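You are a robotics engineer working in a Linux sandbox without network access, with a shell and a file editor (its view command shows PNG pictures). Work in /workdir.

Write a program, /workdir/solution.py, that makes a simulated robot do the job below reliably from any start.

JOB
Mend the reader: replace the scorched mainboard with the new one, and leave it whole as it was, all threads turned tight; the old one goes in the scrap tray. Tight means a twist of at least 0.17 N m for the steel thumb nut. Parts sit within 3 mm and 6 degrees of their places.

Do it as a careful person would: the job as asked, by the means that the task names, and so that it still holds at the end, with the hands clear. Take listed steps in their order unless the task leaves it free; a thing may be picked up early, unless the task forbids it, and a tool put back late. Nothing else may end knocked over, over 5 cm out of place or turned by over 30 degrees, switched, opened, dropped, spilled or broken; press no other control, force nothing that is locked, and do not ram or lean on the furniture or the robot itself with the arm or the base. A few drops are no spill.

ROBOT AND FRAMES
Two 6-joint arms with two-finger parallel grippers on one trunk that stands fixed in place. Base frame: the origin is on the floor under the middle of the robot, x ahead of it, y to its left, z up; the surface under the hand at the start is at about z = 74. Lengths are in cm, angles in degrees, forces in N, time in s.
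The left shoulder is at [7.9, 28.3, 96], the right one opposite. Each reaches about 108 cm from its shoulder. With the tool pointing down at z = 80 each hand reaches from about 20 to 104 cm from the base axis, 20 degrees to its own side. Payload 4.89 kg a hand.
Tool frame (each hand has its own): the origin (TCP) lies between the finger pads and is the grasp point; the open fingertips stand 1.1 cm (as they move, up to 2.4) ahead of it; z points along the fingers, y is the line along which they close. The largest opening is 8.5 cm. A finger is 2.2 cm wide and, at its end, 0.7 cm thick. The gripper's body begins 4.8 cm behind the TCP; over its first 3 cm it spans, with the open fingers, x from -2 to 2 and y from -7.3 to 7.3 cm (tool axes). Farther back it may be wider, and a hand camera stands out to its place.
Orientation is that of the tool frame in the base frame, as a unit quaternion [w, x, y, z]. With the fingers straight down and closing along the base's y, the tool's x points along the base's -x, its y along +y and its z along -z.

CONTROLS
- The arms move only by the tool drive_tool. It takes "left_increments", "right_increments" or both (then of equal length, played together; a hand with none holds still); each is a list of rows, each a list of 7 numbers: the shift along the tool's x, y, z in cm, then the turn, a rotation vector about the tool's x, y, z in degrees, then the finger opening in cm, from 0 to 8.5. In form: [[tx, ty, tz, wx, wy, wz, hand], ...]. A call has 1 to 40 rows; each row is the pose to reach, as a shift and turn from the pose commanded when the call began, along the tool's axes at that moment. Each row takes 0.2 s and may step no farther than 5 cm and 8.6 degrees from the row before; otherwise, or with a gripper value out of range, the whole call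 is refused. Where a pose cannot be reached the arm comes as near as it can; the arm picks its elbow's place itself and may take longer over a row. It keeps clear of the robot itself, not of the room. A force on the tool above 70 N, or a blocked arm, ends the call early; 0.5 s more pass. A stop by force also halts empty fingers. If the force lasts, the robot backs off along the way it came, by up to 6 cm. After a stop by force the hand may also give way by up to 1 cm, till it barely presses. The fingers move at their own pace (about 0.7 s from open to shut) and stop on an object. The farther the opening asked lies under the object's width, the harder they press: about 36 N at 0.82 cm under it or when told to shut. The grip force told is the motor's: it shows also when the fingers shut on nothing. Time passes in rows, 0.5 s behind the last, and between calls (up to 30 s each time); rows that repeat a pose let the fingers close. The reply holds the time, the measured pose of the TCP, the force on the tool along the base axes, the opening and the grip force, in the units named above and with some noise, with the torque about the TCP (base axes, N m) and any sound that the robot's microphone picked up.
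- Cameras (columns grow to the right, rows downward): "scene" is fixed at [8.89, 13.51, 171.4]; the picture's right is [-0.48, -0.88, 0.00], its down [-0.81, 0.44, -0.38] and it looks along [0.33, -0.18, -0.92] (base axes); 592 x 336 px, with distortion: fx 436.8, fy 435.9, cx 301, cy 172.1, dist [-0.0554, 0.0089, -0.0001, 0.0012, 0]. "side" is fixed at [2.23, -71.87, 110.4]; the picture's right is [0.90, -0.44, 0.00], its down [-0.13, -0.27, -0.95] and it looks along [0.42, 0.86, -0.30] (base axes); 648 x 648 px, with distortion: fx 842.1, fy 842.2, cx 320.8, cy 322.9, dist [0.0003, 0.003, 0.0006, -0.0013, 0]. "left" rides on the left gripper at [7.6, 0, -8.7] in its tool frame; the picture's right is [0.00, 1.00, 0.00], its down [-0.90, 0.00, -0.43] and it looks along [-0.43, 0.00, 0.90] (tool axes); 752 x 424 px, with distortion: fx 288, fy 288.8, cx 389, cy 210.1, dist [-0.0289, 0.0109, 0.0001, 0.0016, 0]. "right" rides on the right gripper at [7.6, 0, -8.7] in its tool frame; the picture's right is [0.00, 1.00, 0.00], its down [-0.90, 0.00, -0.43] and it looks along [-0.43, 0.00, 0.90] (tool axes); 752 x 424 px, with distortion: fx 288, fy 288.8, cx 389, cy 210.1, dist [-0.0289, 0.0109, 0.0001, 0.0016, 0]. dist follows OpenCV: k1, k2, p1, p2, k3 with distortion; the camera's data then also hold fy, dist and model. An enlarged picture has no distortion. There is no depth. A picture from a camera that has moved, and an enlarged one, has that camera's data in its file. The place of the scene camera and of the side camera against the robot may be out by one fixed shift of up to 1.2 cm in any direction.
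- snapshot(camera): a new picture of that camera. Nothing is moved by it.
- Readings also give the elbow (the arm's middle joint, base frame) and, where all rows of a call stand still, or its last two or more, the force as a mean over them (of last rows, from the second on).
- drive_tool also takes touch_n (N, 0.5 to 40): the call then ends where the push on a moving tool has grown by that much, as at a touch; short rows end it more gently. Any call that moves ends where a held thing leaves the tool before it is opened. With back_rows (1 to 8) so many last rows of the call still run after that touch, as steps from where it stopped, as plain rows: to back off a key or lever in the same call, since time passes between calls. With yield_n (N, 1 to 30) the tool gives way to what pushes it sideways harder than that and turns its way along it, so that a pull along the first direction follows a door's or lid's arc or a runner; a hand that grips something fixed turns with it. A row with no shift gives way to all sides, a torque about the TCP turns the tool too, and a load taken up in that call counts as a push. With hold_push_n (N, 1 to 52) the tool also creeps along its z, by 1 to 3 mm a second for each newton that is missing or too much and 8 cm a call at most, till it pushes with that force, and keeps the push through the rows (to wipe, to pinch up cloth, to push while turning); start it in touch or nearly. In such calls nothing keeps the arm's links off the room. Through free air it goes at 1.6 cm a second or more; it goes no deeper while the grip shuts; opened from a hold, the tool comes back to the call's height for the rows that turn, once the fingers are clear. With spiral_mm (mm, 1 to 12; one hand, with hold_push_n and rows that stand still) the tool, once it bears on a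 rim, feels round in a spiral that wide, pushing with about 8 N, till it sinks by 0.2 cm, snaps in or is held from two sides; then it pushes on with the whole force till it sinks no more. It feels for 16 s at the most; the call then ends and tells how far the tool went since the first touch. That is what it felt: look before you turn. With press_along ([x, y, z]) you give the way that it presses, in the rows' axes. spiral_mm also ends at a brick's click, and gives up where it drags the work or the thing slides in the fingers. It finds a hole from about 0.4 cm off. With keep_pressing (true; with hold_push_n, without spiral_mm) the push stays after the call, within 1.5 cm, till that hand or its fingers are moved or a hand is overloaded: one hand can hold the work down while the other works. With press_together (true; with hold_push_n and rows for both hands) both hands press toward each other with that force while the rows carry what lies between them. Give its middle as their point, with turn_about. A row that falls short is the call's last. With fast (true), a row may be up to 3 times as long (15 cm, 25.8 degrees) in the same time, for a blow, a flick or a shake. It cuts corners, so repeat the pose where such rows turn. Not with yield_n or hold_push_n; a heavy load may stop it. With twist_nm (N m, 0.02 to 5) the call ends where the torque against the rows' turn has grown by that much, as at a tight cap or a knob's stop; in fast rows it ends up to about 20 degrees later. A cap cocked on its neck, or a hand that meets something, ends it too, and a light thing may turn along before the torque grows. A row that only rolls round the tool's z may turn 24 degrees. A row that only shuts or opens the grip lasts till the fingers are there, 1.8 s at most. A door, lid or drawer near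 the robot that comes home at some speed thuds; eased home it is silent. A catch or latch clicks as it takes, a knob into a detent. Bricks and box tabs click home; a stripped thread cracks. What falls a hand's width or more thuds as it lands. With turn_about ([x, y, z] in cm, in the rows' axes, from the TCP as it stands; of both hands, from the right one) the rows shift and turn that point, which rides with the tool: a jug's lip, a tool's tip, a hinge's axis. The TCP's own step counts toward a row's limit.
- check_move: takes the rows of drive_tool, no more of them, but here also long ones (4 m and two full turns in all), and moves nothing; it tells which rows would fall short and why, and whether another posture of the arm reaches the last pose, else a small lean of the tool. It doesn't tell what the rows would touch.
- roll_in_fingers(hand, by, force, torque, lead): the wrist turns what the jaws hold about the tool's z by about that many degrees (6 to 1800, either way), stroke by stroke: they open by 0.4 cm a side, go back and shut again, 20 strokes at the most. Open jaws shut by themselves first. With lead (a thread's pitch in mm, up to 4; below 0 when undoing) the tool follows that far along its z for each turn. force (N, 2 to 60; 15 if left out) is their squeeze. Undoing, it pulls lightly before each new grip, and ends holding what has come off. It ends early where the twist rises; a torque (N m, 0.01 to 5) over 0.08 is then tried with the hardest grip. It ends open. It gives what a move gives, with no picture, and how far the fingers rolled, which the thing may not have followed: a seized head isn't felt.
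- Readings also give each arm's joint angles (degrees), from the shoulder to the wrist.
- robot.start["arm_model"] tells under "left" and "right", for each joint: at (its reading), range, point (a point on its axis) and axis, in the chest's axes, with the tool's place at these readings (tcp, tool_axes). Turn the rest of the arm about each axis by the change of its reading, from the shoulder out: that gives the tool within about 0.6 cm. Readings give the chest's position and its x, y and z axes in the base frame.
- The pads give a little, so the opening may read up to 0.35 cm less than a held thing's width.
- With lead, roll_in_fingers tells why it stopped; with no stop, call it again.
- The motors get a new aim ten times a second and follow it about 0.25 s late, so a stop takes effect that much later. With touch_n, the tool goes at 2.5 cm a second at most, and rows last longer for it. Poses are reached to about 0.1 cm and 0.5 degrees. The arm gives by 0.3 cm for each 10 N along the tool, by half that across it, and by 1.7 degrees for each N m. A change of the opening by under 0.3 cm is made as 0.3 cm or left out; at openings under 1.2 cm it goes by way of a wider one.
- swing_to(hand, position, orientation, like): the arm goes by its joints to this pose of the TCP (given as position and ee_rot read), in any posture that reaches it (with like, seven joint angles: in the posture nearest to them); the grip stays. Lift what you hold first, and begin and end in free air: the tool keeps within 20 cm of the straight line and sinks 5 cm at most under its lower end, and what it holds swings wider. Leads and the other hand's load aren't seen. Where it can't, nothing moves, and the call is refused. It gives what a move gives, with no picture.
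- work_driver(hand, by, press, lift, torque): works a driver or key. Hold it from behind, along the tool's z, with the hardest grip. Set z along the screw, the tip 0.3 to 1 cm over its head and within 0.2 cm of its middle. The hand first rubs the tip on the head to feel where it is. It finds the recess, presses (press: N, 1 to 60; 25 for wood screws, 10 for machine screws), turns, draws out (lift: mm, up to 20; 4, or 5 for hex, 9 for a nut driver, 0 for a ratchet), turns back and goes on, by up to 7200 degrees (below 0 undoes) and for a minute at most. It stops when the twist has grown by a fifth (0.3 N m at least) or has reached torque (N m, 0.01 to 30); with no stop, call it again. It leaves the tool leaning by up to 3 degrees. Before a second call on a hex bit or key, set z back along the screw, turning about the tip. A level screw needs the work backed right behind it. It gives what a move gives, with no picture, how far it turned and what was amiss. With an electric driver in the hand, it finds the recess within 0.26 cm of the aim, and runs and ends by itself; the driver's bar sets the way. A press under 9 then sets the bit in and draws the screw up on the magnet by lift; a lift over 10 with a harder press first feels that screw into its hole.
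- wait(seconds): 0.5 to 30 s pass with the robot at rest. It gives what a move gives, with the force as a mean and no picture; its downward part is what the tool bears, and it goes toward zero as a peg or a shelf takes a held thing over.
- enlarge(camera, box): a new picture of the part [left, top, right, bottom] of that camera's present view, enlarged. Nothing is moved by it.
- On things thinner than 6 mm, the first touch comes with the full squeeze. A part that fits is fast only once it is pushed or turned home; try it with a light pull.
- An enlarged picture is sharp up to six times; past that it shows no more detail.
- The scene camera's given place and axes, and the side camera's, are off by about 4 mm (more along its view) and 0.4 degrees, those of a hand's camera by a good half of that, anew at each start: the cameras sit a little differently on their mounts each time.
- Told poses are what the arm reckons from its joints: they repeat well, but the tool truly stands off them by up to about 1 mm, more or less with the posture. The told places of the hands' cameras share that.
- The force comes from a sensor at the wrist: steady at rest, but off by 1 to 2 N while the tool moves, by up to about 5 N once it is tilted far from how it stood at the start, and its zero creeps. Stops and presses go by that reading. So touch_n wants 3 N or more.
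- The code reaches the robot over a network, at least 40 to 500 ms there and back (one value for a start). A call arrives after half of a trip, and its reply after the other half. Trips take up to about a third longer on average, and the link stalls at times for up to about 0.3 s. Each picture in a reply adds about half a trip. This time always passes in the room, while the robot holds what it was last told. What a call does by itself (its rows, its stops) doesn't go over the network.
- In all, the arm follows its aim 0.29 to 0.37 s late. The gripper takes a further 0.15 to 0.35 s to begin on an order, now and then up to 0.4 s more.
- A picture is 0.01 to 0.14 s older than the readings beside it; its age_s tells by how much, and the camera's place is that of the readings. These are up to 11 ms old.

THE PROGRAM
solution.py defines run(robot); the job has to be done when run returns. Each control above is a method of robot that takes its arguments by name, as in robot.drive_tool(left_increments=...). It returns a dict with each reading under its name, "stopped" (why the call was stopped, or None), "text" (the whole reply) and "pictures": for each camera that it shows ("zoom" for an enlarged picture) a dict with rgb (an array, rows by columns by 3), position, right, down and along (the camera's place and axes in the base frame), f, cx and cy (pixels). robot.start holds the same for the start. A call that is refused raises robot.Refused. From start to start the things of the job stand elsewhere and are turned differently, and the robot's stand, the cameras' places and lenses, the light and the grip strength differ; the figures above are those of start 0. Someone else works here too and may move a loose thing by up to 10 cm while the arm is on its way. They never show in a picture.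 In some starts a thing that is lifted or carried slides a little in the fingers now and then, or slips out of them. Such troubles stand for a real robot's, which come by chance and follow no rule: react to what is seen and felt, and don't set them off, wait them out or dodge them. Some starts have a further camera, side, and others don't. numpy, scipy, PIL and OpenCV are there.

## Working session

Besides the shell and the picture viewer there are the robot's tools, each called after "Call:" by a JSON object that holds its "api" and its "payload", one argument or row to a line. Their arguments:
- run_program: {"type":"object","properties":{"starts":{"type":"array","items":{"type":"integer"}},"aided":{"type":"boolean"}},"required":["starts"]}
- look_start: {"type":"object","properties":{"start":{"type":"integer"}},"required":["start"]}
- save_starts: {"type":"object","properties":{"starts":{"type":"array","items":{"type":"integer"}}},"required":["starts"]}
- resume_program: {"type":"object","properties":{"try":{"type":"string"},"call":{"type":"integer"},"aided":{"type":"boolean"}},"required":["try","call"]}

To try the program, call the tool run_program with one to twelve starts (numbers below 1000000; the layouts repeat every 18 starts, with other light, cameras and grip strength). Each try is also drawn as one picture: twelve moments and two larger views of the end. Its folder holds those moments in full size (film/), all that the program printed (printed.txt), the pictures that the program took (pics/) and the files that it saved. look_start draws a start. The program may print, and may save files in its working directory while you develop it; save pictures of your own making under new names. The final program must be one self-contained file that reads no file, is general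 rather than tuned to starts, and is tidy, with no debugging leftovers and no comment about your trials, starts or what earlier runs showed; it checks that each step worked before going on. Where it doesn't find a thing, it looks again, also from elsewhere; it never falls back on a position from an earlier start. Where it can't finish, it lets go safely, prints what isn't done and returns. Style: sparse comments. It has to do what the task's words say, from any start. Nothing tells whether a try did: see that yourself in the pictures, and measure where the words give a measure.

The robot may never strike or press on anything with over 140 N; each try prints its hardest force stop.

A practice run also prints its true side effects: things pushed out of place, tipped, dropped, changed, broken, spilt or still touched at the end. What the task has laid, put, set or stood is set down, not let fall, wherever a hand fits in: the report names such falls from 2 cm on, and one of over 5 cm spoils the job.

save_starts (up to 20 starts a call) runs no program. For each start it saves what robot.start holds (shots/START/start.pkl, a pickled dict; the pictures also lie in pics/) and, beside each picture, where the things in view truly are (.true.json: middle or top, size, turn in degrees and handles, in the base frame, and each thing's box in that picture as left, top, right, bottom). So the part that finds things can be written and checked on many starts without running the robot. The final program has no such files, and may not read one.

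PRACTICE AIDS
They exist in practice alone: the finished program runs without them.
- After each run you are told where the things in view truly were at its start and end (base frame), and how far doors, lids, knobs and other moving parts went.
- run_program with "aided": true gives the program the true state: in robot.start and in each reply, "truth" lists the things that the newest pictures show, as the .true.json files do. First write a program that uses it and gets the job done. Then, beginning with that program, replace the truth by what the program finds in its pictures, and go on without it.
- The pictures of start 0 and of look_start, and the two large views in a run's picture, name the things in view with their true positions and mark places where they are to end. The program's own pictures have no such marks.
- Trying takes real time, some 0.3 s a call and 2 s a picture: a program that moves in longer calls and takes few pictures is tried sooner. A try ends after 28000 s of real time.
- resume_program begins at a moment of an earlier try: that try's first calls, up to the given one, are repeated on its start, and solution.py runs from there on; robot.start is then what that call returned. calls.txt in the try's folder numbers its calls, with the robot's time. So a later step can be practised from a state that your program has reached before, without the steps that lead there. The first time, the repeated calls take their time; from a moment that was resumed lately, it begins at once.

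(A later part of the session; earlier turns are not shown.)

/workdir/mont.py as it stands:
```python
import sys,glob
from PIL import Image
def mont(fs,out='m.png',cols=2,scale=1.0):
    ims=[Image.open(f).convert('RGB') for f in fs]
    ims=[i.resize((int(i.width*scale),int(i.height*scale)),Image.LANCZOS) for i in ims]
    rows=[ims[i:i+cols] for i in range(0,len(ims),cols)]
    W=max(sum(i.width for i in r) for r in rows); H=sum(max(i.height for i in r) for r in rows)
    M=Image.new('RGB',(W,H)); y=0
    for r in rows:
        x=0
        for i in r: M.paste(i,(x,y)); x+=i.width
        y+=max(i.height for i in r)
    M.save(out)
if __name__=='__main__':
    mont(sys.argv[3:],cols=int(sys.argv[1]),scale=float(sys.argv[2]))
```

Call:
{"api": "run_program", "payload": {
  "starts": [1058,1059,1060,1061,1062,1063,1064,1065,1066,1067,1068,1069]
}}

```text
start 1058: the program ran to its end; ended at 1375 s after 560 calls; force stops 0; side effects: none; picture: runs/035_start1058/film.png
truly, at the start (base frame, cm): reader housing middle [62.9, 14.6, 76.7], turned -83.0 degrees; mainboard middle [68.1, -14.2, 75.9], turned 2.0 degrees; yellow cover middle [62.8, 15.3, 77.8], turned -83.0 degrees; steel thumb nut middle [62.1, 21.3, 78.8], turned -83.0 degrees; steel thumb nut middle [63.5, 9.2, 78.8], turned -83.0 degrees; scrap tray top [53.5, -9.0, 74.4], turned -40.0 degrees; scrap tray middle [53.5, -9.0, 75.3], turned -40.0 degrees; spare rest middle [68.1, -14.2, 74.7], turned -88.0 degrees; leaflet middle [84.6, -3.7, 87.3], turned -84.0 degrees
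truly, at the end (base frame, cm): reader housing middle [62.6, 14.2, 76.7], turned -83.0 degrees; mainboard middle [62.5, 14.8, 76.1], turned 6.0 degrees; yellow cover middle [62.4, 14.8, 77.8], turned -83.0 degrees; steel thumb nut middle [61.8, 20.9, 78.8], turned -110.0 degrees; steel thumb nut middle [63.2, 8.8, 78.8], turned 154.0 degrees; scorched mainboard middle [53.4, -9.0, 74.9], turned -40.0 degrees; scrap tray top [53.5, -9.0, 74.4], turned -40.0 degrees; scrap tray middle [53.5, -9.0, 75.3], turned -40.0 degrees; spare rest middle [68.1, -14.2, 74.7], turned -88.0 degrees
The reader is mended: new board in, both nuts tight, the old board in the scrap tray.
slips 5 calls 560 clock 1375.3 cpu 59

start 1059: the program ran to its end; ended at 1466 s after 479 calls; force stops 0; side effects: none; picture: runs/035_start1059/film.png
truly, at the start (base frame, cm): reader housing middle [86.9, 0.3, 76.7], turned -95.0 degrees; mainboard middle [87.8, -19.6, 75.9], turned 10.0 degrees; yellow cover middle [86.9, 1.0, 77.8], turned -95.0 degrees; steel thumb nut middle [87.5, 7.1, 78.8], turned -95.0 degrees; steel thumb nut middle [86.3, -5.1, 78.8], turned -95.0 degrees; scrap tray top [76.0, -20.3, 74.4], turned -90.0 degrees; scrap tray middle [76.0, -20.3, 75.3], turned -90.0 degrees
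truly, at the end (base frame, cm): reader housing middle [86.9, 0.3, 76.7], turned -95.0 degrees; mainboard middle [87.8, -19.6, 75.9], turned 10.0 degrees; yellow cover middle [86.9, 1.0, 77.8], turned -95.0 degrees; steel thumb nut middle [87.5, 7.0, 78.8], turned -95.0 degrees; steel thumb nut middle [6.6, 21.4, 5.3], turned -173.0 degrees; scrap tray top [76.0, -20.3, 74.4], turned -90.0 degrees; spray bottle middle [43.0, -68.0, 93.5], turned -110.0 degrees; scrap tray middle [76.0, -20.3, 75.3], turned -90.0 degrees
Trying again: the first thumb nut is out of reach.
Trying again: the first thumb nut was not found.
Trying again: the fingers did not get hold of the first thumb nut.
Trying again: the first thumb nut was not found.
Trying again: the fingers did not get hold of the first thumb nut.
Trying again: the first thumb nut was not found.
Trying again: the fingers did not get hold of the first thumb nut.
Trying again: the first thumb nut is out of reach.
Trying again: the fingers did not get hold of the first thumb nut.
Trying again: the first thumb nut was not found.
Stopped, as the fingers did not get hold of the first thumb nut. Not done: take off the first thumb nut; take off the second thumb nut; take off the cover; take off the clamp bar; put the scorched board in the scrap tray; fit the new board; fit the clamp bar; fit the cover; screw the first thumb nut tight; screw the second thumb nut tight.
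slips 1 calls 479 clock 1465.4 cpu 190

start 1060: the program ran to its end; ended at 921 s after 411 calls; force stops 0; side effects: none; picture: runs/035_start1060/film.png
truly, at the start (base frame, cm): reader housing middle [50.1, 10.9, 76.7], turned -83.0 degrees; mainboard middle [51.5, -9.6, 75.9], turned -22.0 degrees; yellow cover middle [50.0, 11.6, 77.8], turned -83.0 degrees; steel thumb nut middle [49.3, 17.6, 78.8], turned -83.0 degrees; steel thumb nut middle [50.7, 5.5, 78.8], turned -83.0 degrees; scrap tray top [34.5, -0.4, 74.4], turned -91.0 degrees; leaflet middle [70.5, 0.6, 87.3], turned -84.0 degrees; spare rest middle [51.5, -9.6, 74.7], turned -112.0 degrees; scrap tray middle [34.5, -0.4, 75.3], turned -91.0 degrees
truly, at the end (base frame, cm): reader housing middle [50.6, 10.9, 76.7], turned -84.0 degrees; mainboard middle [50.5, 11.6, 76.1], turned 7.0 degrees; white clamp bar middle [50.5, 11.6, 77.1], turned -84.0 degrees; yellow cover middle [50.5, 11.6, 77.8], turned -84.0 degrees; steel thumb nut middle [49.9, 17.6, 78.8], turned -20.0 degrees; steel thumb nut middle [51.2, 5.5, 78.8], turned -54.0 degrees; scorched mainboard middle [34.6, -0.4, 74.9], turned 89.0 degrees; scrap tray top [34.5, -0.4, 74.4], turned -91.0 degrees; spare rest middle [51.5, -9.6, 74.7], turned -112.0 degrees; scrap tray middle [34.5, -0.4, 75.3], turned -91.0 degrees; leaflet middle [70.5, 0.6, 87.3], turned -84.0 degrees
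The reader is mended: new board in, both nuts tight, the old board in the scrap tray.
slips 4 calls 411 clock 920.6 cpu 37

start 1061: the program ran to its end; ended at 1102 s after 462 calls; force stops 0; side effects: none; picture: runs/035_start1061/film.png
truly, at the start (base frame, cm): reader housing middle [70.8, 17.2, 76.7], turned -93.0 degrees; mainboard middle [77.3, -10.2, 75.9], turned -26.0 degrees; yellow cover middle [70.8, 17.8, 77.8], turned -93.0 degrees; steel thumb nut middle [71.2, 23.9, 78.8], turned -93.0 degrees; steel thumb nut middle [70.5, 11.7, 78.8], turned -93.0 degrees; scrap tray top [61.0, -20.3, 74.4], turned -90.0 degrees; scrap tray middle [61.0, -20.3, 75.3], turned -90.0 degrees; spare rest middle [77.3, -10.2, 74.7], turned -116.0 degrees; leaflet middle [93.9, -7.2, 87.3], turned -92.0 degrees
truly, at the end (base frame, cm): reader housing middle [71.1, 16.2, 76.7], turned -94.0 degrees; mainboard middle [71.1, 16.9, 76.1], turned -4.0 degrees; yellow cover middle [71.1, 16.7, 77.8], turned -93.0 degrees; steel thumb nut middle [71.5, 22.9, 78.8], turned 96.0 degrees; steel thumb nut middle [70.7, 10.7, 78.8], turned -37.0 degrees; scorched mainboard middle [61.0, -20.4, 74.9], turned 90.0 degrees; scrap tray top [61.0, -20.3, 74.4], turned -90.0 degrees; scrap tray middle [61.0, -20.3, 75.3], turned -90.0 degrees; spray bottle trigger middle [29.2, -64.6, 102.5], turned to -0.0 degrees (shut 0.0, open 20.0)
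truly, parts that move: spray bottle trigger turns from 0 (shut) to 20 (open) degrees: -0 at the start, -0 to -0 on the way, -0 at the end
The reader is mended: new board in, both nuts tight, the old board in the scrap tray.
slips 4 calls 462 clock 1101.5 cpu 40

start 1062: the program ran to its end; ended at 872 s after 418 calls; force stops 0; side effects: none; picture: runs/035_start1062/film.png
truly, at the start (base frame, cm): reader housing middle [39.4, 14.5, 76.7], turned -117.0 degrees; mainboard middle [40.0, -5.5, 75.9], turned -3.0 degrees; yellow cover middle [39.7, 15.1, 77.8], turned -117.0 degrees; steel thumb nut middle [42.5, 20.6, 78.8], turned -117.0 degrees; steel thumb nut middle [37.0, 9.7, 78.8], turned -117.0 degrees; scrap tray top [36.0, -20.3, 74.4], turned -90.0 degrees; leaflet middle [72.7, 16.3, 87.3], turned -74.0 degrees; spare rest middle [40.0, -5.5, 74.7], turned -93.0 degrees; scrap tray middle [36.0, -20.3, 75.3], turned -90.0 degrees
truly, at the end (base frame, cm): reader housing middle [39.9, 14.1, 76.7], turned -117.0 degrees; mainboard middle [40.2, 14.7, 76.1], turned -27.0 degrees; white clamp bar middle [40.2, 14.7, 77.1], turned -117.0 degrees; yellow cover middle [40.1, 14.7, 77.8], turned -117.0 degrees; steel thumb nut middle [42.9, 20.2, 78.8], turned -47.0 degrees; steel thumb nut middle [37.4, 9.3, 78.8], turned -51.0 degrees; scorched mainboard middle [36.1, -20.3, 74.9], turned -90.0 degrees; scrap tray top [36.0, -20.3, 74.4], turned -90.0 degrees; scrap tray middle [36.0, -20.3, 75.3], turned -90.0 degrees; spare rest middle [40.0, -5.5, 74.7], turned -93.0 degrees; leaflet middle [72.7, 16.3, 87.3], turned -74.0 degrees
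The reader is mended: new board in, both nuts tight, the old board in the scrap tray.
slips 4 calls 418 clock 871.6 cpu 35

start 1063: the program ran to its end; ended at 906 s after 418 calls; force stops 0; side effects: none; picture: runs/035_start1063/film.png
truly, at the start (base frame, cm): reader housing middle [63.3, 9.2, 76.7], turned -109.0 degrees; mainboard middle [74.4, -18.9, 75.9], turned 8.0 degrees; yellow cover middle [63.5, 9.8, 77.8], turned -109.0 degrees; steel thumb nut middle [65.5, 15.5, 78.8], turned -109.0 degrees; steel thumb nut middle [61.5, 4.0, 78.8], turned -109.0 degrees; scrap tray top [51.0, -20.3, 74.4], turned -90.0 degrees; spare rest middle [74.4, -18.9, 74.7], turned -82.0 degrees; scrap tray middle [51.0, -20.3, 75.3], turned -90.0 degrees; leaflet middle [90.7, 4.8, 87.3], turned -88.0 degrees
truly, at the end (base frame, cm): reader housing middle [62.7, 9.3, 76.7], turned -110.0 degrees; mainboard middle [62.9, 10.0, 76.1], turned -20.0 degrees; white clamp bar middle [63.0, 9.9, 77.1], turned -110.0 degrees; yellow cover middle [62.9, 9.9, 77.8], turned -110.0 degrees; steel thumb nut middle [65.0, 15.6, 78.8], turned -54.0 degrees; steel thumb nut middle [60.9, 4.1, 78.8], turned 7.0 degrees; scorched mainboard middle [51.0, -20.3, 74.9], turned -90.0 degrees; scrap tray top [51.0, -20.3, 74.4], turned -90.0 degrees; scrap tray middle [51.0, -20.3, 75.3], turned -90.0 degrees; spare rest middle [74.4, -18.9, 74.7], turned -82.0 degrees
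The reader is mended: new board in, both nuts tight, the old board in the scrap tray.
slips 4 calls 418 clock 906.1 cpu 36

start 1064: the program ran to its end; ended at 881 s after 418 calls; force stops 0; side effects: none; picture: runs/035_start1064/film.png
truly, at the start (base frame, cm): reader housing middle [37.2, 19.5, 76.7], turned -48.0 degrees; mainboard middle [44.4, -17.4, 75.9], turned 1.0 degrees; yellow cover middle [36.7, 20.0, 77.8], turned -48.0 degrees; steel thumb nut middle [32.7, 24.5, 78.8], turned -48.0 degrees; steel thumb nut middle [40.8, 15.5, 78.8], turned -48.0 degrees; scrap tray top [42.8, -1.7, 74.4], turned -173.0 degrees; leaflet middle [71.9, 2.4, 87.3], turned -82.0 degrees; scrap tray middle [42.8, -1.7, 75.3], turned -173.0 degrees; spare rest middle [44.4, -17.4, 74.7], turned -89.0 degrees
truly, at the end (base frame, cm): reader housing middle [36.9, 19.2, 76.7], turned -49.0 degrees; mainboard middle [36.5, 19.6, 76.1], turned 41.0 degrees; white clamp bar middle [36.5, 19.7, 77.1], turned -49.0 degrees; yellow cover middle [36.4, 19.6, 77.8], turned -49.0 degrees; steel thumb nut middle [32.4, 24.3, 78.8], turned 40.0 degrees; steel thumb nut middle [40.5, 15.1, 78.8], turned 34.0 degrees; scorched mainboard middle [42.7, -1.7, 74.9], turned 8.0 degrees; scrap tray top [42.8, -1.7, 74.4], turned -173.0 degrees; spare rest middle [44.4, -17.4, 74.7], turned -89.0 degrees; scrap tray middle [42.8, -1.7, 75.3], turned -173.0 degrees
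Trying again: the place for the clamp bar is not free.
The reader is mended: new board in, both nuts tight, the old board in the scrap tray.
slips 3 calls 418 clock 880.6 cpu 36

start 1065: the program ran to its end; ended at 958 s after 419 calls; force stops 0; side effects: none; picture: runs/035_start1065/film.png
truly, at the start (base frame, cm): reader housing middle [44.3, 6.6, 76.7], turned -134.0 degrees; mainboard middle [53.4, -10.9, 75.9], turned -1.0 degrees; yellow cover middle [44.7, 7.1, 77.8], turned -134.0 degrees; steel thumb nut middle [49.0, 11.4, 78.8], turned -134.0 degrees; steel thumb nut middle [40.4, 2.7, 78.8], turned -134.0 degrees; scrap tray top [36.0, -20.3, 74.4], turned -90.0 degrees; spare rest middle [53.4, -10.9, 74.7], turned -91.0 degrees; leaflet middle [71.8, 7.1, 87.3], turned -97.0 degrees; scrap tray middle [36.0, -20.3, 75.3], turned -90.0 degrees
truly, at the end (base frame, cm): reader housing middle [44.1, 6.9, 76.7], turned -134.0 degrees; mainboard middle [44.7, 7.3, 76.1], turned -45.0 degrees; white clamp bar middle [44.6, 7.3, 77.1], turned -134.0 degrees; yellow cover middle [44.6, 7.4, 77.8], turned -134.0 degrees; steel thumb nut middle [48.9, 11.7, 78.8], turned -52.0 degrees; steel thumb nut middle [40.3, 3.0, 78.8], turned -27.0 degrees; scorched mainboard middle [36.0, -20.3, 74.9], turned -90.0 degrees; scrap tray top [36.0, -20.3, 74.4], turned -90.0 degrees; scrap tray middle [36.0, -20.3, 75.3], turned -90.0 degrees; spare rest middle [53.4, -10.9, 74.7], turned -91.0 degrees
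The reader is mended: new board in, both nuts tight, the old board in the scrap tray.
slips 4 calls 419 clock 958.2 cpu 39

start 1066: the program ran to its end; ended at 1637 s after 714 calls; force stops 0; side effects: none; picture: runs/035_start1066/film.png
truly, at the start (base frame, cm): reader housing middle [42.7, 10.7, 76.7], turned -79.0 degrees; mainboard middle [49.6, -9.3, 75.9], turned 8.0 degrees; yellow cover middle [42.5, 11.3, 77.8], turned -79.0 degrees; steel thumb nut middle [41.4, 17.3, 78.8], turned -79.0 degrees; steel thumb nut middle [43.7, 5.3, 78.8], turned -79.0 degrees; scrap tray top [36.0, -20.3, 74.4], turned -90.0 degrees; spare rest middle [49.6, -9.3, 74.7], turned -82.0 degrees; leaflet middle [70.1, 0.1, 87.3], turned -95.0 degrees; scrap tray middle [36.0, -20.3, 75.3], turned -90.0 degrees
truly, at the end (base frame, cm): reader housing middle [42.6, 10.4, 76.7], turned -79.0 degrees; mainboard middle [42.5, 11.0, 76.1], turned 11.0 degrees; yellow cover middle [42.5, 10.9, 77.8], turned -79.0 degrees; steel thumb nut middle [29.9, 5.9, 74.7], turned 144.0 degrees; steel thumb nut middle [43.6, 4.9, 79.4], turned 19.0 degrees; scorched mainboard middle [35.9, -20.4, 74.9], turned 90.0 degrees; scrap tray top [36.0, -20.3, 74.4], turned -90.0 degrees; scrap tray middle [36.0, -20.3, 75.3], turned -90.0 degrees; spare rest middle [49.6, -9.3, 74.7], turned -82.0 degrees; leaflet middle [70.1, 0.1, 87.3], turned -95.0 degrees
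Trying again: the place for the clamp bar is not free.
Trying again: the cover is no longer where it was.
Trying again: the first thumb nut was not found.
Trying again: the first thumb nut is no longer where it was.
Trying again: the first thumb nut is no longer where it was.
Trying again: the first thumb nut is no longer where it was.
Trying again: the first thumb nut is no longer where it was.
Trying again: the first thumb nut is no longer where it was.
Trying again: the fingers did not get hold of the first thumb nut.
Trying again: the fingers did not get hold of the first thumb nut.
Trying again: the fingers did not get hold of the first thumb nut.
Trying again: the left arm has no free way.
Stopped, as the left arm has no free way. Not done: screw the first thumb nut tight; screw the second thumb nut tight.
slips 6 calls 714 clock 1637.3 cpu 127

start 1067: the program ran to its end; ended at 994 s after 430 calls; force stops 0; side effects: none; picture: runs/035_start1067/film.png
truly, at the start (base frame, cm): reader housing middle [38.1, 8.8, 76.7], turned -144.0 degrees; mainboard middle [55.4, -15.4, 75.9], turned -9.0 degrees; yellow cover middle [38.6, 9.2, 77.8], turned -144.0 degrees; steel thumb nut middle [43.6, 12.7, 78.8], turned -144.0 degrees; steel thumb nut middle [33.7, 5.6, 78.8], turned -144.0 degrees; scrap tray top [36.0, -20.3, 74.4], turned -90.0 degrees; spare rest middle [55.4, -15.4, 74.7], turned -99.0 degrees; leaflet middle [66.5, 16.5, 87.3], turned -100.0 degrees; scrap tray middle [36.0, -20.3, 75.3], turned -90.0 degrees
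truly, at the end (base frame, cm): reader housing middle [37.2, 9.0, 76.7], turned -144.0 degrees; mainboard middle [37.7, 9.4, 76.1], turned -54.0 degrees; white clamp bar middle [37.7, 9.3, 77.1], turned -144.0 degrees; yellow cover middle [37.7, 9.5, 77.8], turned -144.0 degrees; steel thumb nut middle [42.7, 12.9, 78.8], turned -35.0 degrees; steel thumb nut middle [32.7, 5.8, 78.8], turned -73.0 degrees; scorched mainboard middle [36.1, -20.2, 74.9], turned -90.0 degrees; scrap tray top [36.0, -20.3, 74.4], turned -90.0 degrees; scrap tray middle [36.0, -20.3, 75.3], turned -90.0 degrees; spare rest middle [55.4, -15.4, 74.7], turned -99.0 degrees; leaflet middle [66.5, 16.5, 87.3], turned -100.0 degrees
Trying again: the clamp bar is no longer where it was.
The reader is mended: new board in, both nuts tight, the old board in the scrap tray.
slips 5 calls 430 clock 994.0 cpu 39

start 1068: the program ran to its end; ended at 1497 s after 631 calls; force stops 0; side effects: rd nut1 on the floor; picture: runs/035_start1068/film.png
truly, at the start (base frame, cm): reader housing middle [63.8, 20.0, 76.7], turned -117.0 degrees; mainboard middle [69.0, -23.6, 75.9], turned -9.0 degrees; yellow cover middle [64.1, 20.6, 77.8], turned -117.0 degrees; steel thumb nut middle [66.8, 26.0, 78.8], turned -117.0 degrees; steel thumb nut middle [61.3, 15.1, 78.8], turned -117.0 degrees; scrap tray top [69.1, -2.6, 74.4], turned -21.0 degrees; scrap tray middle [69.1, -2.6, 75.3], turned -21.0 degrees; spare rest middle [69.0, -23.6, 74.7], turned -99.0 degrees; leaflet middle [98.8, -4.2, 87.3], turned -81.0 degrees
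truly, at the end (base frame, cm): reader housing middle [63.7, 19.8, 76.7], turned -117.0 degrees; yellow cover middle [63.9, 20.3, 77.8], turned -117.0 degrees; steel thumb nut middle [54.9, 6.9, 74.7], turned -43.0 degrees; steel thumb nut middle [117.7, 47.1, 0.7], turned 115.0 degrees; scorched mainboard middle [69.0, -2.6, 74.9], turned -20.0 degrees; scrap tray top [69.1, -2.6, 74.4], turned -21.0 degrees; spare rest middle [69.0, -23.6, 74.7], turned -99.0 degrees; spray bottle trigger middle [29.2, -64.6, 102.5], turned to -0.0 degrees (shut 0.0, open 20.0)
truly, parts that move: spray bottle trigger turns from 0 (shut) to 20 (open) degrees: -0 at the start, -0 to -0 on the way, -0 at the end
Trying again: the first thumb nut was not found.
Trying again: the first thumb nut was not found.
Trying again: the first thumb nut was not found.
Trying again: the first thumb nut was not found.
Trying again: the first thumb nut was not found.
Trying again: the fingers did not get hold of the first thumb nut.
Trying again: the fingers did not get hold of the first thumb nut.
Trying again: the fingers did not get hold of the first thumb nut.
Trying again: the first thumb nut was not found.
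Stopped, as the first thumb nut was not found. Not done: screw the first thumb nut tight; screw the second thumb nut tight.
slips 4 calls 631 clock 1496.5 cpu 222

start 1069: the program ran to its end; ended at 966 s after 426 calls; force stops 0; side effects: none; picture: runs/035_start1069/film.png
truly, at the start (base frame, cm): reader housing middle [67.0, 9.0, 76.7], turned -119.0 degrees; mainboard middle [69.5, -22.5, 75.9], turned -15.0 degrees; yellow cover middle [67.3, 9.5, 77.8], turned -119.0 degrees; steel thumb nut middle [70.2, 14.9, 78.8], turned -119.0 degrees; steel thumb nut middle [64.4, 4.2, 78.8], turned -119.0 degrees; scrap tray top [56.0, -20.3, 74.4], turned -90.0 degrees; scrap tray middle [56.0, -20.3, 75.3], turned -90.0 degrees; spare rest middle [69.5, -22.5, 74.7], turned -105.0 degrees
truly, at the end (base frame, cm): reader housing middle [67.2, 9.6, 76.7], turned -118.0 degrees; mainboard middle [67.6, 10.2, 76.1], turned -28.0 degrees; white clamp bar middle [67.5, 10.1, 77.1], turned -118.0 degrees; yellow cover middle [67.6, 10.2, 77.8], turned -119.0 degrees; steel thumb nut middle [70.4, 15.6, 78.8], turned -38.0 degrees; steel thumb nut middle [64.6, 4.8, 78.8], turned -31.0 degrees; scorched mainboard middle [56.1, -20.3, 74.9], turned -90.0 degrees; scrap tray top [56.0, -20.3, 74.4], turned -90.0 degrees; scrap tray middle [56.0, -20.3, 75.3], turned -90.0 degrees; spare rest middle [69.5, -22.5, 74.7], turned -105.0 degrees
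Trying again: the cover is no longer where it was.
The reader is mended: new board in, both nuts tight, the old board in the scrap tray.
slips 4 calls 426 clock 966.3 cpu 39
```

```bash
cd /workdir/runs/035_start1066 && grep -v "refine\|choose" log.txt | awk '/===== 9/{p=1} p' | grep -v "^\[.*\]     [lr] .*F \[" | grep -v "search" | cut -c1-165 | head -120
```

```text
[ 523 1204.9] ===== 9 screw the first thumb nut tight
[ 523 1204.9] fasten first thumb nut
[ 523 1204.9] fit first thumb nut
[ 523 1204.9]    -> left  [32.   -3.   76.92] w27 t0 width 2.38 cost 0.0 crowd 0.0 sink 0.00 stretch 40.5 room 11.5
[ 523 1204.9] find left first thumb nut 
[ 524 1207.8] measure left first thumb nut  
[ 525 1207.8]    -> first thumb nut (32.13 -3.05 74.00 y-18.0 t0.0) from (32.00 -3.00 74.00 y-18.0 t0.0) 
[ 525 1207.8] pick left first thumb nut 
[ 525 1207.8] pick left first thumb nut 
[ 525 1207.8] reach_round left first thumb nut 
[ 525 1207.8]    -> left  [32.13 -3.05 76.92] w27 t0 width 2.38 cost 0.0 crowd 0.0 sink 0.00 stretch 40.6 room 11.4
[ 527 1212.3] measure left first thumb nut 
[ 528 1212.3]    -> first thumb nut (32.13 -3.05 74.00 y-18.0 t0.0) from (32.13 -3.05 74.00 y-18.0 t0.0) 
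[ 533 1222.6] find left cover 
[ 534 1225.7] measure left cover  
[ 535 1225.7]    -> cover (42.49 10.85 76.00 y100.7 t0.0) from (42.49 10.85 76.00 y100.7 t0.0) 
[ 535 1225.7] gauge left
[ 536 1225.7]    -> hold change [-0.08  0.01  0.03] [-0. -0. -0.]
[ 536 1225.7] insert left 
[ 536 1225.7]    -> tool [43.7   4.89 81.47]
[ 539 1229.9] DROP first thumb nut 2 of 17
[ 540 1232.0] TROUBLE in insert the first thumb nut slipped from the fingers
[ 540 1232.0] PRINT Trying again: the first thumb nut slipped from the fingers.
[ 540 1232.0] withdraw
[ 543 1235.8]    -> left  [43.6   4.81 82.42] w41 t0 width 2.38 cost 0.0 crowd 0.0 sink 0.00 stretch 42.5 room 16.9
[ 543 1235.8] find left first thumb nut 
[ 544 1237.8] measure left first thumb nut  
[ 547 1243.9]    -> first thumb nut None from (43.60 4.81 79.50 y10.6 t0.0) anyhow
[ 549 1251.9] measure left first thumb nut  
[ 552 1258.0]    -> first thumb nut None from (43.52 4.49 78.00 y11.0 t0.0) anyhow
[ 553 1264.9] measure left first thumb nut  
[ 556 1271.0]    -> first thumb nut None from (43.52 4.85 79.60 y11.0 t0.0) anyhow
[ 557 1277.8] measure left first thumb nut  
[ 558 1277.8]    -> first thumb nut None from (41.60 9.65 79.60 y11.0 t0.0) anyhow
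[ 561 1290.5] measure left first thumb nut  
[ 562 1290.5]    -> first thumb nut None from (49.82 -4.81 74.00 y11.0 t0.0) anyhow
[ 564 1295.1] measure left first thumb nut  
[ 565 1295.1]    -> first thumb nut None from (50.50 -13.31 76.00 y11.0 t0.0) anyhow
[ 566 1297.3] measure left first thumb nut  
[ 567 1297.3]    -> first thumb nut None from (51.58 -13.67 74.00 y11.0 t0.0) anyhow
[ 570 1309.7] measure left first thumb nut  
[ 571 1309.7]    -> first thumb nut None from (47.84 -12.19 76.00 y11.0 t0.0) anyhow
[ 574 1322.5] measure left first thumb nut  
[ 575 1322.5]    -> first thumb nut None from (23.54 5.27 74.00 y11.0 t0.0) anyhow
[ 578 1335.2] measure left first thumb nut  
[ 579 1335.2]    -> first thumb nut None from (48.38 -4.45 76.00 y11.0 t0.0) anyhow
[ 581 1340.5] TROUBLE in find the first thumb nut was not found
[ 581 1340.5] PRINT Trying again: the first thumb nut was not found.
[ 581 1340.5] withdraw
[ 583 1345.8]    -> left  [43.6   4.81 82.42] w-19 t0 width 2.38 cost 0.0 crowd 0.0 sink 0.00 stretch 42.5 room 15.0
[ 583 1345.8] find left first thumb nut 
[ 584 1350.2] measure left first thumb nut  
[ 587 1356.4]    -> first thumb nut (43.58 4.70 78.60 y-0.0 t0.0) from (43.60 4.81 79.50 y10.6 t0.0) anyhow
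[ 587 1356.4] pick left first thumb nut 
[ 587 1356.4] pick left first thumb nut 
[ 587 1356.4]    -> left  [43.58  4.7  81.52] w105 t0 width 2.38 cost 0.0 crowd 0.0 sink 0.00 stretch 42.4 room 13.5
[ 587 1356.4] reach_round left first thumb nut 
[ 587 1356.4]    -> left  [43.58  4.7  81.52] w105 t0 width 2.38 cost 0.0 crowd 0.0 sink 0.00 stretch 42.4 room 13.5
[ 589 1363.3] measure left first thumb nut 
[ 590 1363.3]    -> first thumb nut None from (43.58 4.70 78.60 y-0.0 t0.0) 
[ 590 1363.3] TROUBLE in reach_round the first thumb nut is no longer where it was
[ 590 1363.3] TROUBLE in pick the first thumb nut is no longer where it was
[ 590 1363.3] TROUBLE in pick the first thumb nut is no longer where it was
[ 590 1363.3] PRINT Trying again: the first thumb nut is no longer where it was.
[ 590 1363.3] withdraw
[ 592 1366.2]    -> left  [43.58  4.7  81.52] w105 t0 width 2.38 cost 0.0 crowd 0.0 sink 0.00 stretch 42.4 room 13.5
[ 592 1366.2] find left first thumb nut 
[ 593 1368.3] measure left first thumb nut  
[ 596 1374.3]    -> first thumb nut (43.57 4.63 78.60 y0.0 t0.0) from (43.58 4.70 78.60 y-0.0 t0.0) anyhow
[ 596 1374.3] pick left first thumb nut 
[ 596 1374.3] pick left first thumb nut 
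[ 596 1374.3]    -> left  [43.57  4.63 81.52] w-45 t0 width 2.38 cost 0.0 crowd 0.0 sink 0.00 stretch 42.4 room 13.7
[ 596 1374.3] reach_round left first thumb nut 
[ 596 1374.3]    -> left  [43.57  4.63 81.52] w-45 t0 width 2.38 cost 0.0 crowd 0.0 sink 0.00 stretch 42.4 room 13.7
[ 598 1382.5] measure left first thumb nut 
[ 599 1382.5]    -> first thumb nut None from (43.57 4.63 78.60 y0.0 t0.0) 
[ 599 1382.5] TROUBLE in reach_round the first thumb nut is no longer where it was
[ 599 1382.5] TROUBLE in pick the first thumb nut is no longer where it was
[ 599 1382.5] TROUBLE in pick the first thumb nut is no longer where it was
[ 599 1382.5] PRINT Trying again: the first thumb nut is no longer where it was.
[ 599 1382.5] withdraw
[ 601 1385.5]    -> left  [43.57  4.63 81.52] w-45 t0 width 2.38 cost 0.0 crowd 0.0 sink 0.00 stretch 42.4 room 13.7
[ 601 1385.5] find left first thumb nut 
[ 602 1387.1] measure left first thumb nut  
[ 605 1393.2]    -> first thumb nut (43.58 4.67 78.60 y0.0 t0.0) from (43.57 4.63 78.60 y0.0 t0.0) anyhow
[ 605 1393.2] pick left first thumb nut 
[ 605 1393.2] pick left first thumb nut 
[ 605 1393.2]    -> left  [43.58  4.67 81.52] w45 t0 width 2.38 cost 0.0 crowd 0.0 sink 0.00 stretch 42.4 room 16.2
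[ 605 1393.2] reach_round left first thumb nut 
[ 605 1393.2]    -> left  [43.58  4.67 81.52] w45 t0 width 2.38 cost 0.0 crowd 0.0 sink 0.00 stretch 42.4 room 16.2
[ 607 1399.8] measure left first thumb nut 
[ 608 1399.8]    -> first thumb nut None from (43.58 4.67 78.60 y0.0 t0.0) 
[ 608 1399.8] TROUBLE in reach_round the first thumb nut is no longer where it was
[ 608 1399.8] TROUBLE in pick the first thumb nut is no longer where it was
[ 608 1399.8] TROUBLE in pick the first thumb nut is no longer where it was
[ 608 1399.8] PRINT Trying again: the first thumb nut is no longer where it was.
[ 608 1399.8] withdraw
[ 610 1402.7]    -> left  [43.58  4.67 81.52] w45 t0 width 2.38 cost 0.0 crowd 0.0 sink 0.00 stretch 42.4 room 16.2
[ 610 1402.7] find left first thumb nut 
[ 611 1404.3] measure left first thumb nut  
[ 614 1410.4]    -> first thumb nut (43.59 4.71 78.60 y0.0 t0.0) from (43.58 4.67 78.60 y0.0 t0.0) anyhow
[ 614 1410.4] pick left first thumb nut 
[ 614 1410.4] pick left first thumb nut 
[ 614 1410.4]    -> left  [43.59  4.71 81.52] w-45 t0 width 2.38 cost 0.0 crowd 0.0 sink 0.00 stretch 42.4 room 13.7
[ 614 1410.4] reach_round left first thumb nut 
[ 614 1410.4]    -> left  [43.59  4.71 81.52] w-45 t0 width 2.38 cost 0.0 crowd 0.0 sink 0.00 stretch 42.4 room 13.7
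[ 616 1416.9] measure left first thumb nut 
[ 617 1416.9]    -> first thumb nut None from (43.59 4.71 78.60 y0.0 t0.0) 
[ 617 1416.9] TROUBLE in reach_round the first thumb nut is no longer where it was
[ 617 1416.9] TROUBLE in pick the first thumb nut is no longer where it was
[ 617 1416.9] TROUBLE in pick the first thumb nut is no longer where it was
[ 617 1416.9] PRINT Trying again: the first thumb nut is no longer where it was.
[ 617 1416.9] withdraw
[ 619 1419.8]    -> left  [43.59  4.71 81.52] w-45 t0 width 2.38 cost 0.0 crowd 0.0 sink 0.00 stretch 42.4 room 13.7
[ 619 1419.8] find left first thumb nut 
[ 620 1421.5] measure left first thumb nut  
[ 623 1427.5]    -> first thumb nut (43.60 4.67 78.60 y0.0 t0.0) from (43.59 4.71 78.60 y0.0 t0.0) anyhow
[ 623 1427.5] pick left first thumb nut 
[ 623 1427.5] pick left first thumb nut 
[ 623 1427.5]    -> left  [43.6   4.67 81.52] w45 t0 width 2.38 cost 0.0 crowd 0.0 sink 0.00 stretch 42.4 room 16.1
```

```bash
cd /workdir/runs/035_start1066 && grep -v "refine\|choose" log.txt | awk '/\[ 623/{p=1} p' | grep -v "^\[.*\]     [lr] .*F \[" | grep -v "search" | grep "\->\|PRINT" | cut -c1-150 | head -50; ls v05[4-9]* v06* | head -40; cd /workdir; python mont.py 3 0.8 runs/035_start1066/v0547* runs/035_start1066/v0556* runs/035_start1066/v0587* runs/035_start1066/v0590* runs/035_start1066/v0596* runs/035_start1066/v0599*
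```

```text
[ 623 1427.5]    -> first thumb nut (43.60 4.67 78.60 y0.0 t0.0) from (43.59 4.71 78.60 y0.0 t0.0) anyhow
[ 623 1427.5]    -> left  [43.6   4.67 81.52] w45 t0 width 2.38 cost 0.0 crowd 0.0 sink 0.00 stretch 42.4 room 16.1
[ 623 1427.5]    -> left  [43.6   4.67 81.52] w45 t0 width 2.38 cost 0.0 crowd 0.0 sink 0.00 stretch 42.4 room 16.1
[ 626 1433.4]    -> first thumb nut None from (43.60 4.67 78.60 y0.0 t0.0) 
[ 626 1433.4] PRINT Trying again: the first thumb nut is no longer where it was.
[ 628 1436.2]    -> left  [43.6   4.67 81.52] w45 t0 width 2.38 cost 0.0 crowd 0.0 sink 0.00 stretch 42.4 room 16.1
[ 632 1443.9]    -> first thumb nut None from (43.60 4.67 78.60 y0.0 t0.0) anyhow
[ 637 1457.7]    -> first thumb nut None from (43.52 4.47 78.00 y0.0 t0.0) anyhow
[ 641 1470.7]    -> first thumb nut None from (43.52 4.83 79.60 y0.0 t0.0) anyhow
[ 643 1477.5]    -> first thumb nut None from (41.60 9.51 79.60 y0.0 t0.0) anyhow
[ 647 1489.9]    -> first thumb nut None from (47.84 -4.95 74.00 y0.0 t0.0) anyhow
[ 650 1494.9]    -> first thumb nut None from (58.78 -1.93 74.00 y0.0 t0.0) anyhow
[ 654 1506.5]    -> first thumb nut None from (50.90 -13.41 74.00 y0.0 t0.0) anyhow
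[ 658 1519.2]    -> first thumb nut None from (48.74 -11.61 76.00 y0.0 t0.0) anyhow
[ 664 1536.5]    -> first thumb nut (33.34 -21.31 75.93 y-170.0 t44.0) from (34.34 -19.17 76.00 y0.0 t0.0) anyhow
[ 664 1536.5]    -> left MAKESHIFT [ 31.87 -21.57  78.62] w74 t22 width 2.38 cost -0.4 crowd 0.6 sink 0.00 stretch 56.2 room 4.5
[ 664 1536.5]    -> left MAKESHIFT [ 31.87 -21.57  78.62] w74 t22 width 2.38 cost -0.4 crowd 0.6 sink 0.00 stretch 56.2 room 4.5
[ 670 1552.9] PRINT Trying again: the fingers did not get hold of the first thumb nut.
[ 673 1557.1]    -> left MAKESHIFT [ 31.87 -21.57  78.62] w74 t22 width 2.38 cost -0.4 crowd 0.6 sink 0.00 stretch 56.2 room 4.5
[ 677 1564.2]    -> first thumb nut (33.18 -21.34 75.93 y-170.0 t44.0) from (32.65 -21.43 75.65 y0.0 t0.0) anyhow
[ 677 1564.2]    -> left MAKESHIFT [ 31.71 -21.6   78.62] w74 t22 width 2.38 cost -0.4 crowd 0.7 sink 0.00 stretch 56.2 room 4.6
[ 677 1564.2]    -> left MAKESHIFT [ 31.71 -21.6   78.62] w74 t22 width 2.38 cost -0.4 crowd 0.7 sink 0.00 stretch 56.2 room 4.6
[ 683 1580.0] PRINT Trying again: the fingers did not get hold of the first thumb nut.
[ 686 1583.9]    -> left MAKESHIFT [ 31.71 -21.6   78.62] w74 t22 width 2.38 cost -0.4 crowd 0.7 sink 0.00 stretch 56.2 room 4.6
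[ 690 1591.0]    -> first thumb nut (33.20 -21.31 75.93 y-170.0 t44.0) from (32.49 -21.46 75.65 y0.0 t0.0) anyhow
[ 690 1591.0]    -> left MAKESHIFT [ 31.73 -21.57  78.62] w74 t22 width 2.38 cost -0.4 crowd 0.7 sink 0.00 stretch 56.1 room 4.6
[ 690 1591.0]    -> left MAKESHIFT [ 31.73 -21.57  78.62] w74 t22 width 2.38 cost -0.4 crowd 0.7 sink 0.00 stretch 56.1 room 4.6
[ 696 1606.9] PRINT Trying again: the fingers did not get hold of the first thumb nut.
[ 699 1610.8]    -> left MAKESHIFT [ 31.73 -21.57  78.62] w74 t22 width 2.38 cost -0.4 crowd 0.7 sink 0.00 stretch 56.1 room 4.6
[ 703 1618.2]    -> first thumb nut (33.22 -21.34 75.93 y-170.0 t44.0) from (32.51 -21.43 75.65 y0.0 t0.0) anyhow
[ 703 1618.2]    -> left MAKESHIFT [ 31.75 -21.6   78.62] w74 t22 width 2.38 cost -0.4 crowd 0.7 sink 0.00 stretch 56.2 room 4.6
[ 703 1618.2] PRINT Trying again: the left arm has no free way.
[ 705 1621.6]    -> left MAKESHIFT [ 31.75 -21.6   78.62] w74 t22 width 2.38 cost -0.4 crowd 0.7 sink 0.00 stretch 56.2 room 4.6
[ 709 1626.1]    -> first thumb nut (33.18 -21.32 75.93 y-170.0 t44.0) from (32.54 -21.46 75.65 y0.0 t0.0) anyhow
[ 709 1626.1]    -> left MAKESHIFT [ 31.71 -21.58  78.62] w74 t22 width 2.38 cost -0.4 crowd 0.7 sink 0.00 stretch 56.1 room 4.6
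[ 709 1626.1] PRINT Stopped, as the left arm has no free way. Not done: screw the first thumb nut tight; screw the second thumb nut tight.
[ 714 1637.3] PRINT slips 6 calls 714 clock 1637.3 cpu 127
v0547_nutA_none.jpg
v0552_nutA_none.jpg
v0556_nutA_none.jpg
v0558_nutA_none.jpg
v0562_nutA_none.jpg
v0565_nutA_none.jpg
v0567_nutA_none.jpg
v0571_nutA_none.jpg
v0575_nutA_none.jpg
v0579_nutA_none.jpg
v0587_nutA.jpg
v0590_nut_none.jpg
v0596_nutA.jpg
v0599_nut_none.jpg
v0605_nutA.jpg
v0608_nut_none.jpg
v0614_nutA.jpg
v0617_nut_none.jpg
v0623_nutA.jpg
v0626_nut_none.jpg
v0632_nutA_none.jpg
v0637_nutA_none.jpg
v0641_nutA_none.jpg
v0643_nutA_none.jpg
v0647_nutA_none.jpg
v0650_nutA_none.jpg
v0654_nutA_none.jpg
v0658_nutA_none.jpg
v0664_nutA.jpg
v0677_nutA.jpg
v0690_nutA.jpg
```

View /workdir/m.png

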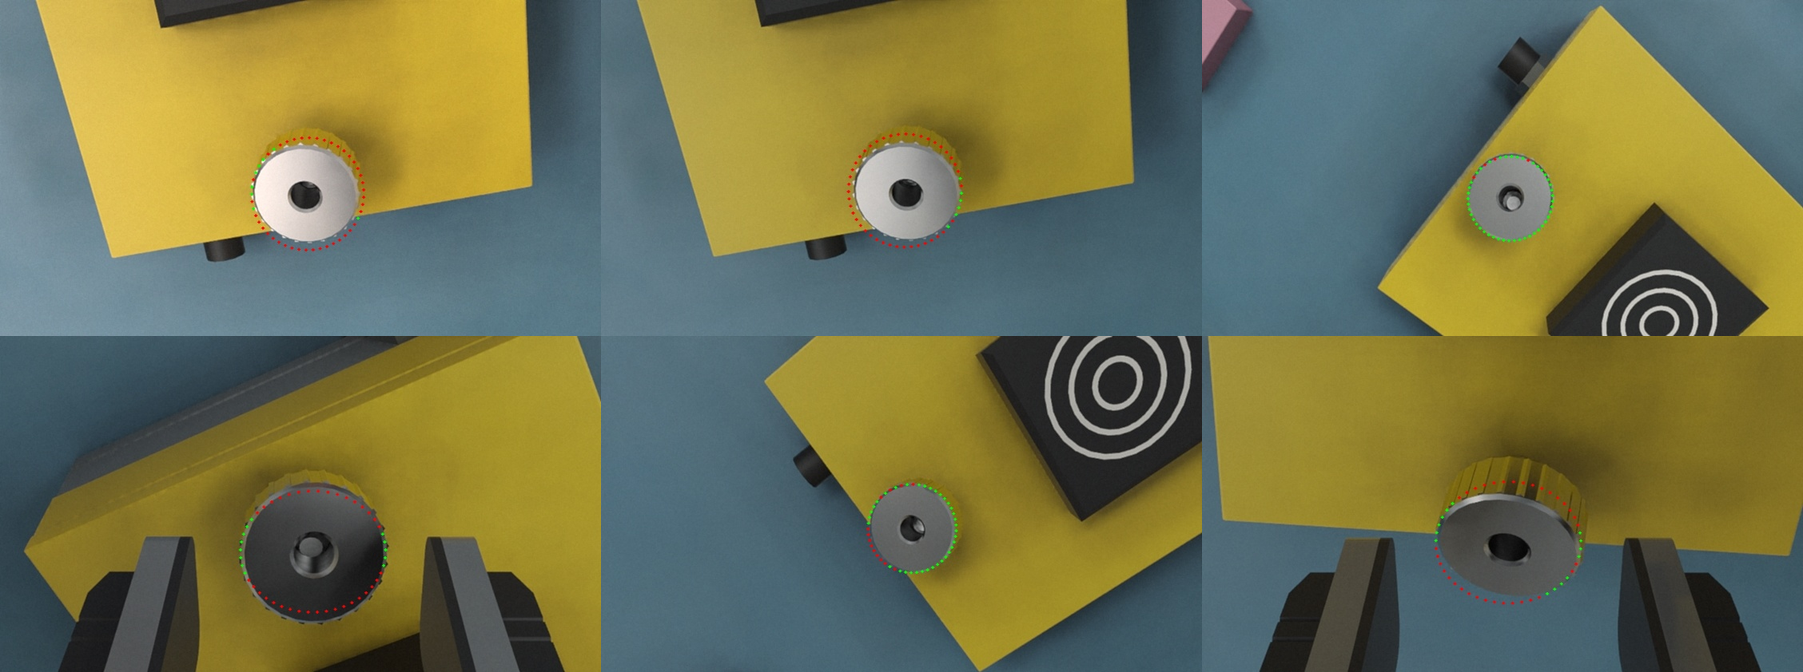

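```bash
cd /workdir/runs; for r in 035_start1059 035_start1068; do echo $r; grep "\-> first thumb nut (.*anyhow" $r/log.txt | cut -c1-130; done; cd /workdir; python mont.py 4 0.6 runs/035_start1066/v0664* runs/035_start1066/v0690* $(ls runs/035_start1059/v*nutA.jpg | head -6) $(ls runs/035_start1068/v*nutA.jpg | tail -4)
```

```text
035_start1059
[  88  270.2]    -> first thumb nut (86.54 -17.52 76.93 y100.0 t44.0) from (87.02 -15.19 76.00 y-36.0 t0.0) anyhow
[ 118  365.3]    -> first thumb nut (87.53 6.97 78.60 y0.0 t0.0) from (86.52 5.59 79.60 y0.0 t0.0) anyhow
[ 126  393.0]    -> first thumb nut (87.50 6.99 78.60 y-0.0 t0.0) from (87.24 4.87 79.60 y0.0 t0.0) anyhow
[ 143  446.5]    -> first thumb nut (87.18 -17.21 77.95 y180.0 t180.0) from (89.46 -19.55 76.00 y0.0 t0.0) anyhow
[ 218  671.6]    -> first thumb nut (87.10 -17.23 77.95 y180.0 t180.0) from (89.38 -19.57 76.00 y0.0 t0.0) anyhow
[ 273  834.9]    -> first thumb nut (87.42 6.92 78.60 y0.0 t0.0) from (86.66 5.55 79.60 y0.0 t0.0) anyhow
[ 302  933.5]    -> first thumb nut (87.14 -17.25 77.95 y180.0 t180.0) from (89.42 -19.59 76.00 y0.0 t0.0) anyhow
[ 368 1128.3]    -> first thumb nut (86.57 -17.49 76.93 y100.0 t44.0) from (86.88 -15.17 76.00 y0.0 t0.0) anyhow
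[ 383 1171.6]    -> first thumb nut (86.97 -17.19 77.95 y180.0 t180.0) from (89.25 -19.41 76.00 y0.0 t0.0) anyhow
[ 438 1336.4]    -> first thumb nut (87.44 6.93 78.60 y0.0 t0.0) from (86.89 5.59 79.60 y0.0 t0.0) anyhow
[ 467 1435.7]    -> first thumb nut (87.19 -17.21 77.95 y180.0 t180.0) from (89.41 -19.55 76.00 y0.0 t0.0) anyhow
035_start1068
[  56  145.0]    -> first thumb nut (76.99 10.97 74.00 y0.0 t0.0) from (77.03 11.04 74.00 y-23.7 t0.0) anyhow
[ 265  581.3]    -> first thumb nut (64.82 15.46 79.20 y-40.0 t90.0) from (65.53 14.63 78.00 y3.0 t0.0) anyhow
[ 283  631.1]    -> first thumb nut (52.67 24.03 74.00 y-0.0 t0.0) from (53.00 24.00 74.00 y-10.0 t0.0) anyhow
[ 320  712.2]    -> first thumb nut (54.88 7.62 75.98 y-80.0 t44.0) from (56.23 6.19 76.00 y0.0 t0.0) anyhow
[ 394  881.2]    -> first thumb nut (55.22 6.38 75.98 y110.0 t44.0) from (54.97 9.07 76.00 y0.0 t0.0) anyhow
[ 444 1006.1]    -> first thumb nut (55.44 6.33 75.98 y130.0 t44.0) from (56.23 6.01 76.00 y0.0 t0.0) anyhow
[ 468 1059.4]    -> first thumb nut (55.46 6.50 75.98 y140.0 t44.0) from (54.43 8.89 76.00 y0.0 t0.0) anyhow
[ 498 1131.0]    -> first thumb nut (68.61 0.57 76.95 y180.0 t180.0) from (69.87 -0.15 74.00 y0.0 t0.0) anyhow
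[ 516 1176.5]    -> first thumb nut (69.25 0.25 76.95 y180.0 t180.0) from (68.65 -3.47 74.00 y0.0 t0.0) anyhow
[ 533 1221.1]    -> first thumb nut (69.23 0.29 76.95 y180.0 t180.0) from (68.57 -3.43 74.00 y0.0 t0.0) anyhow
```

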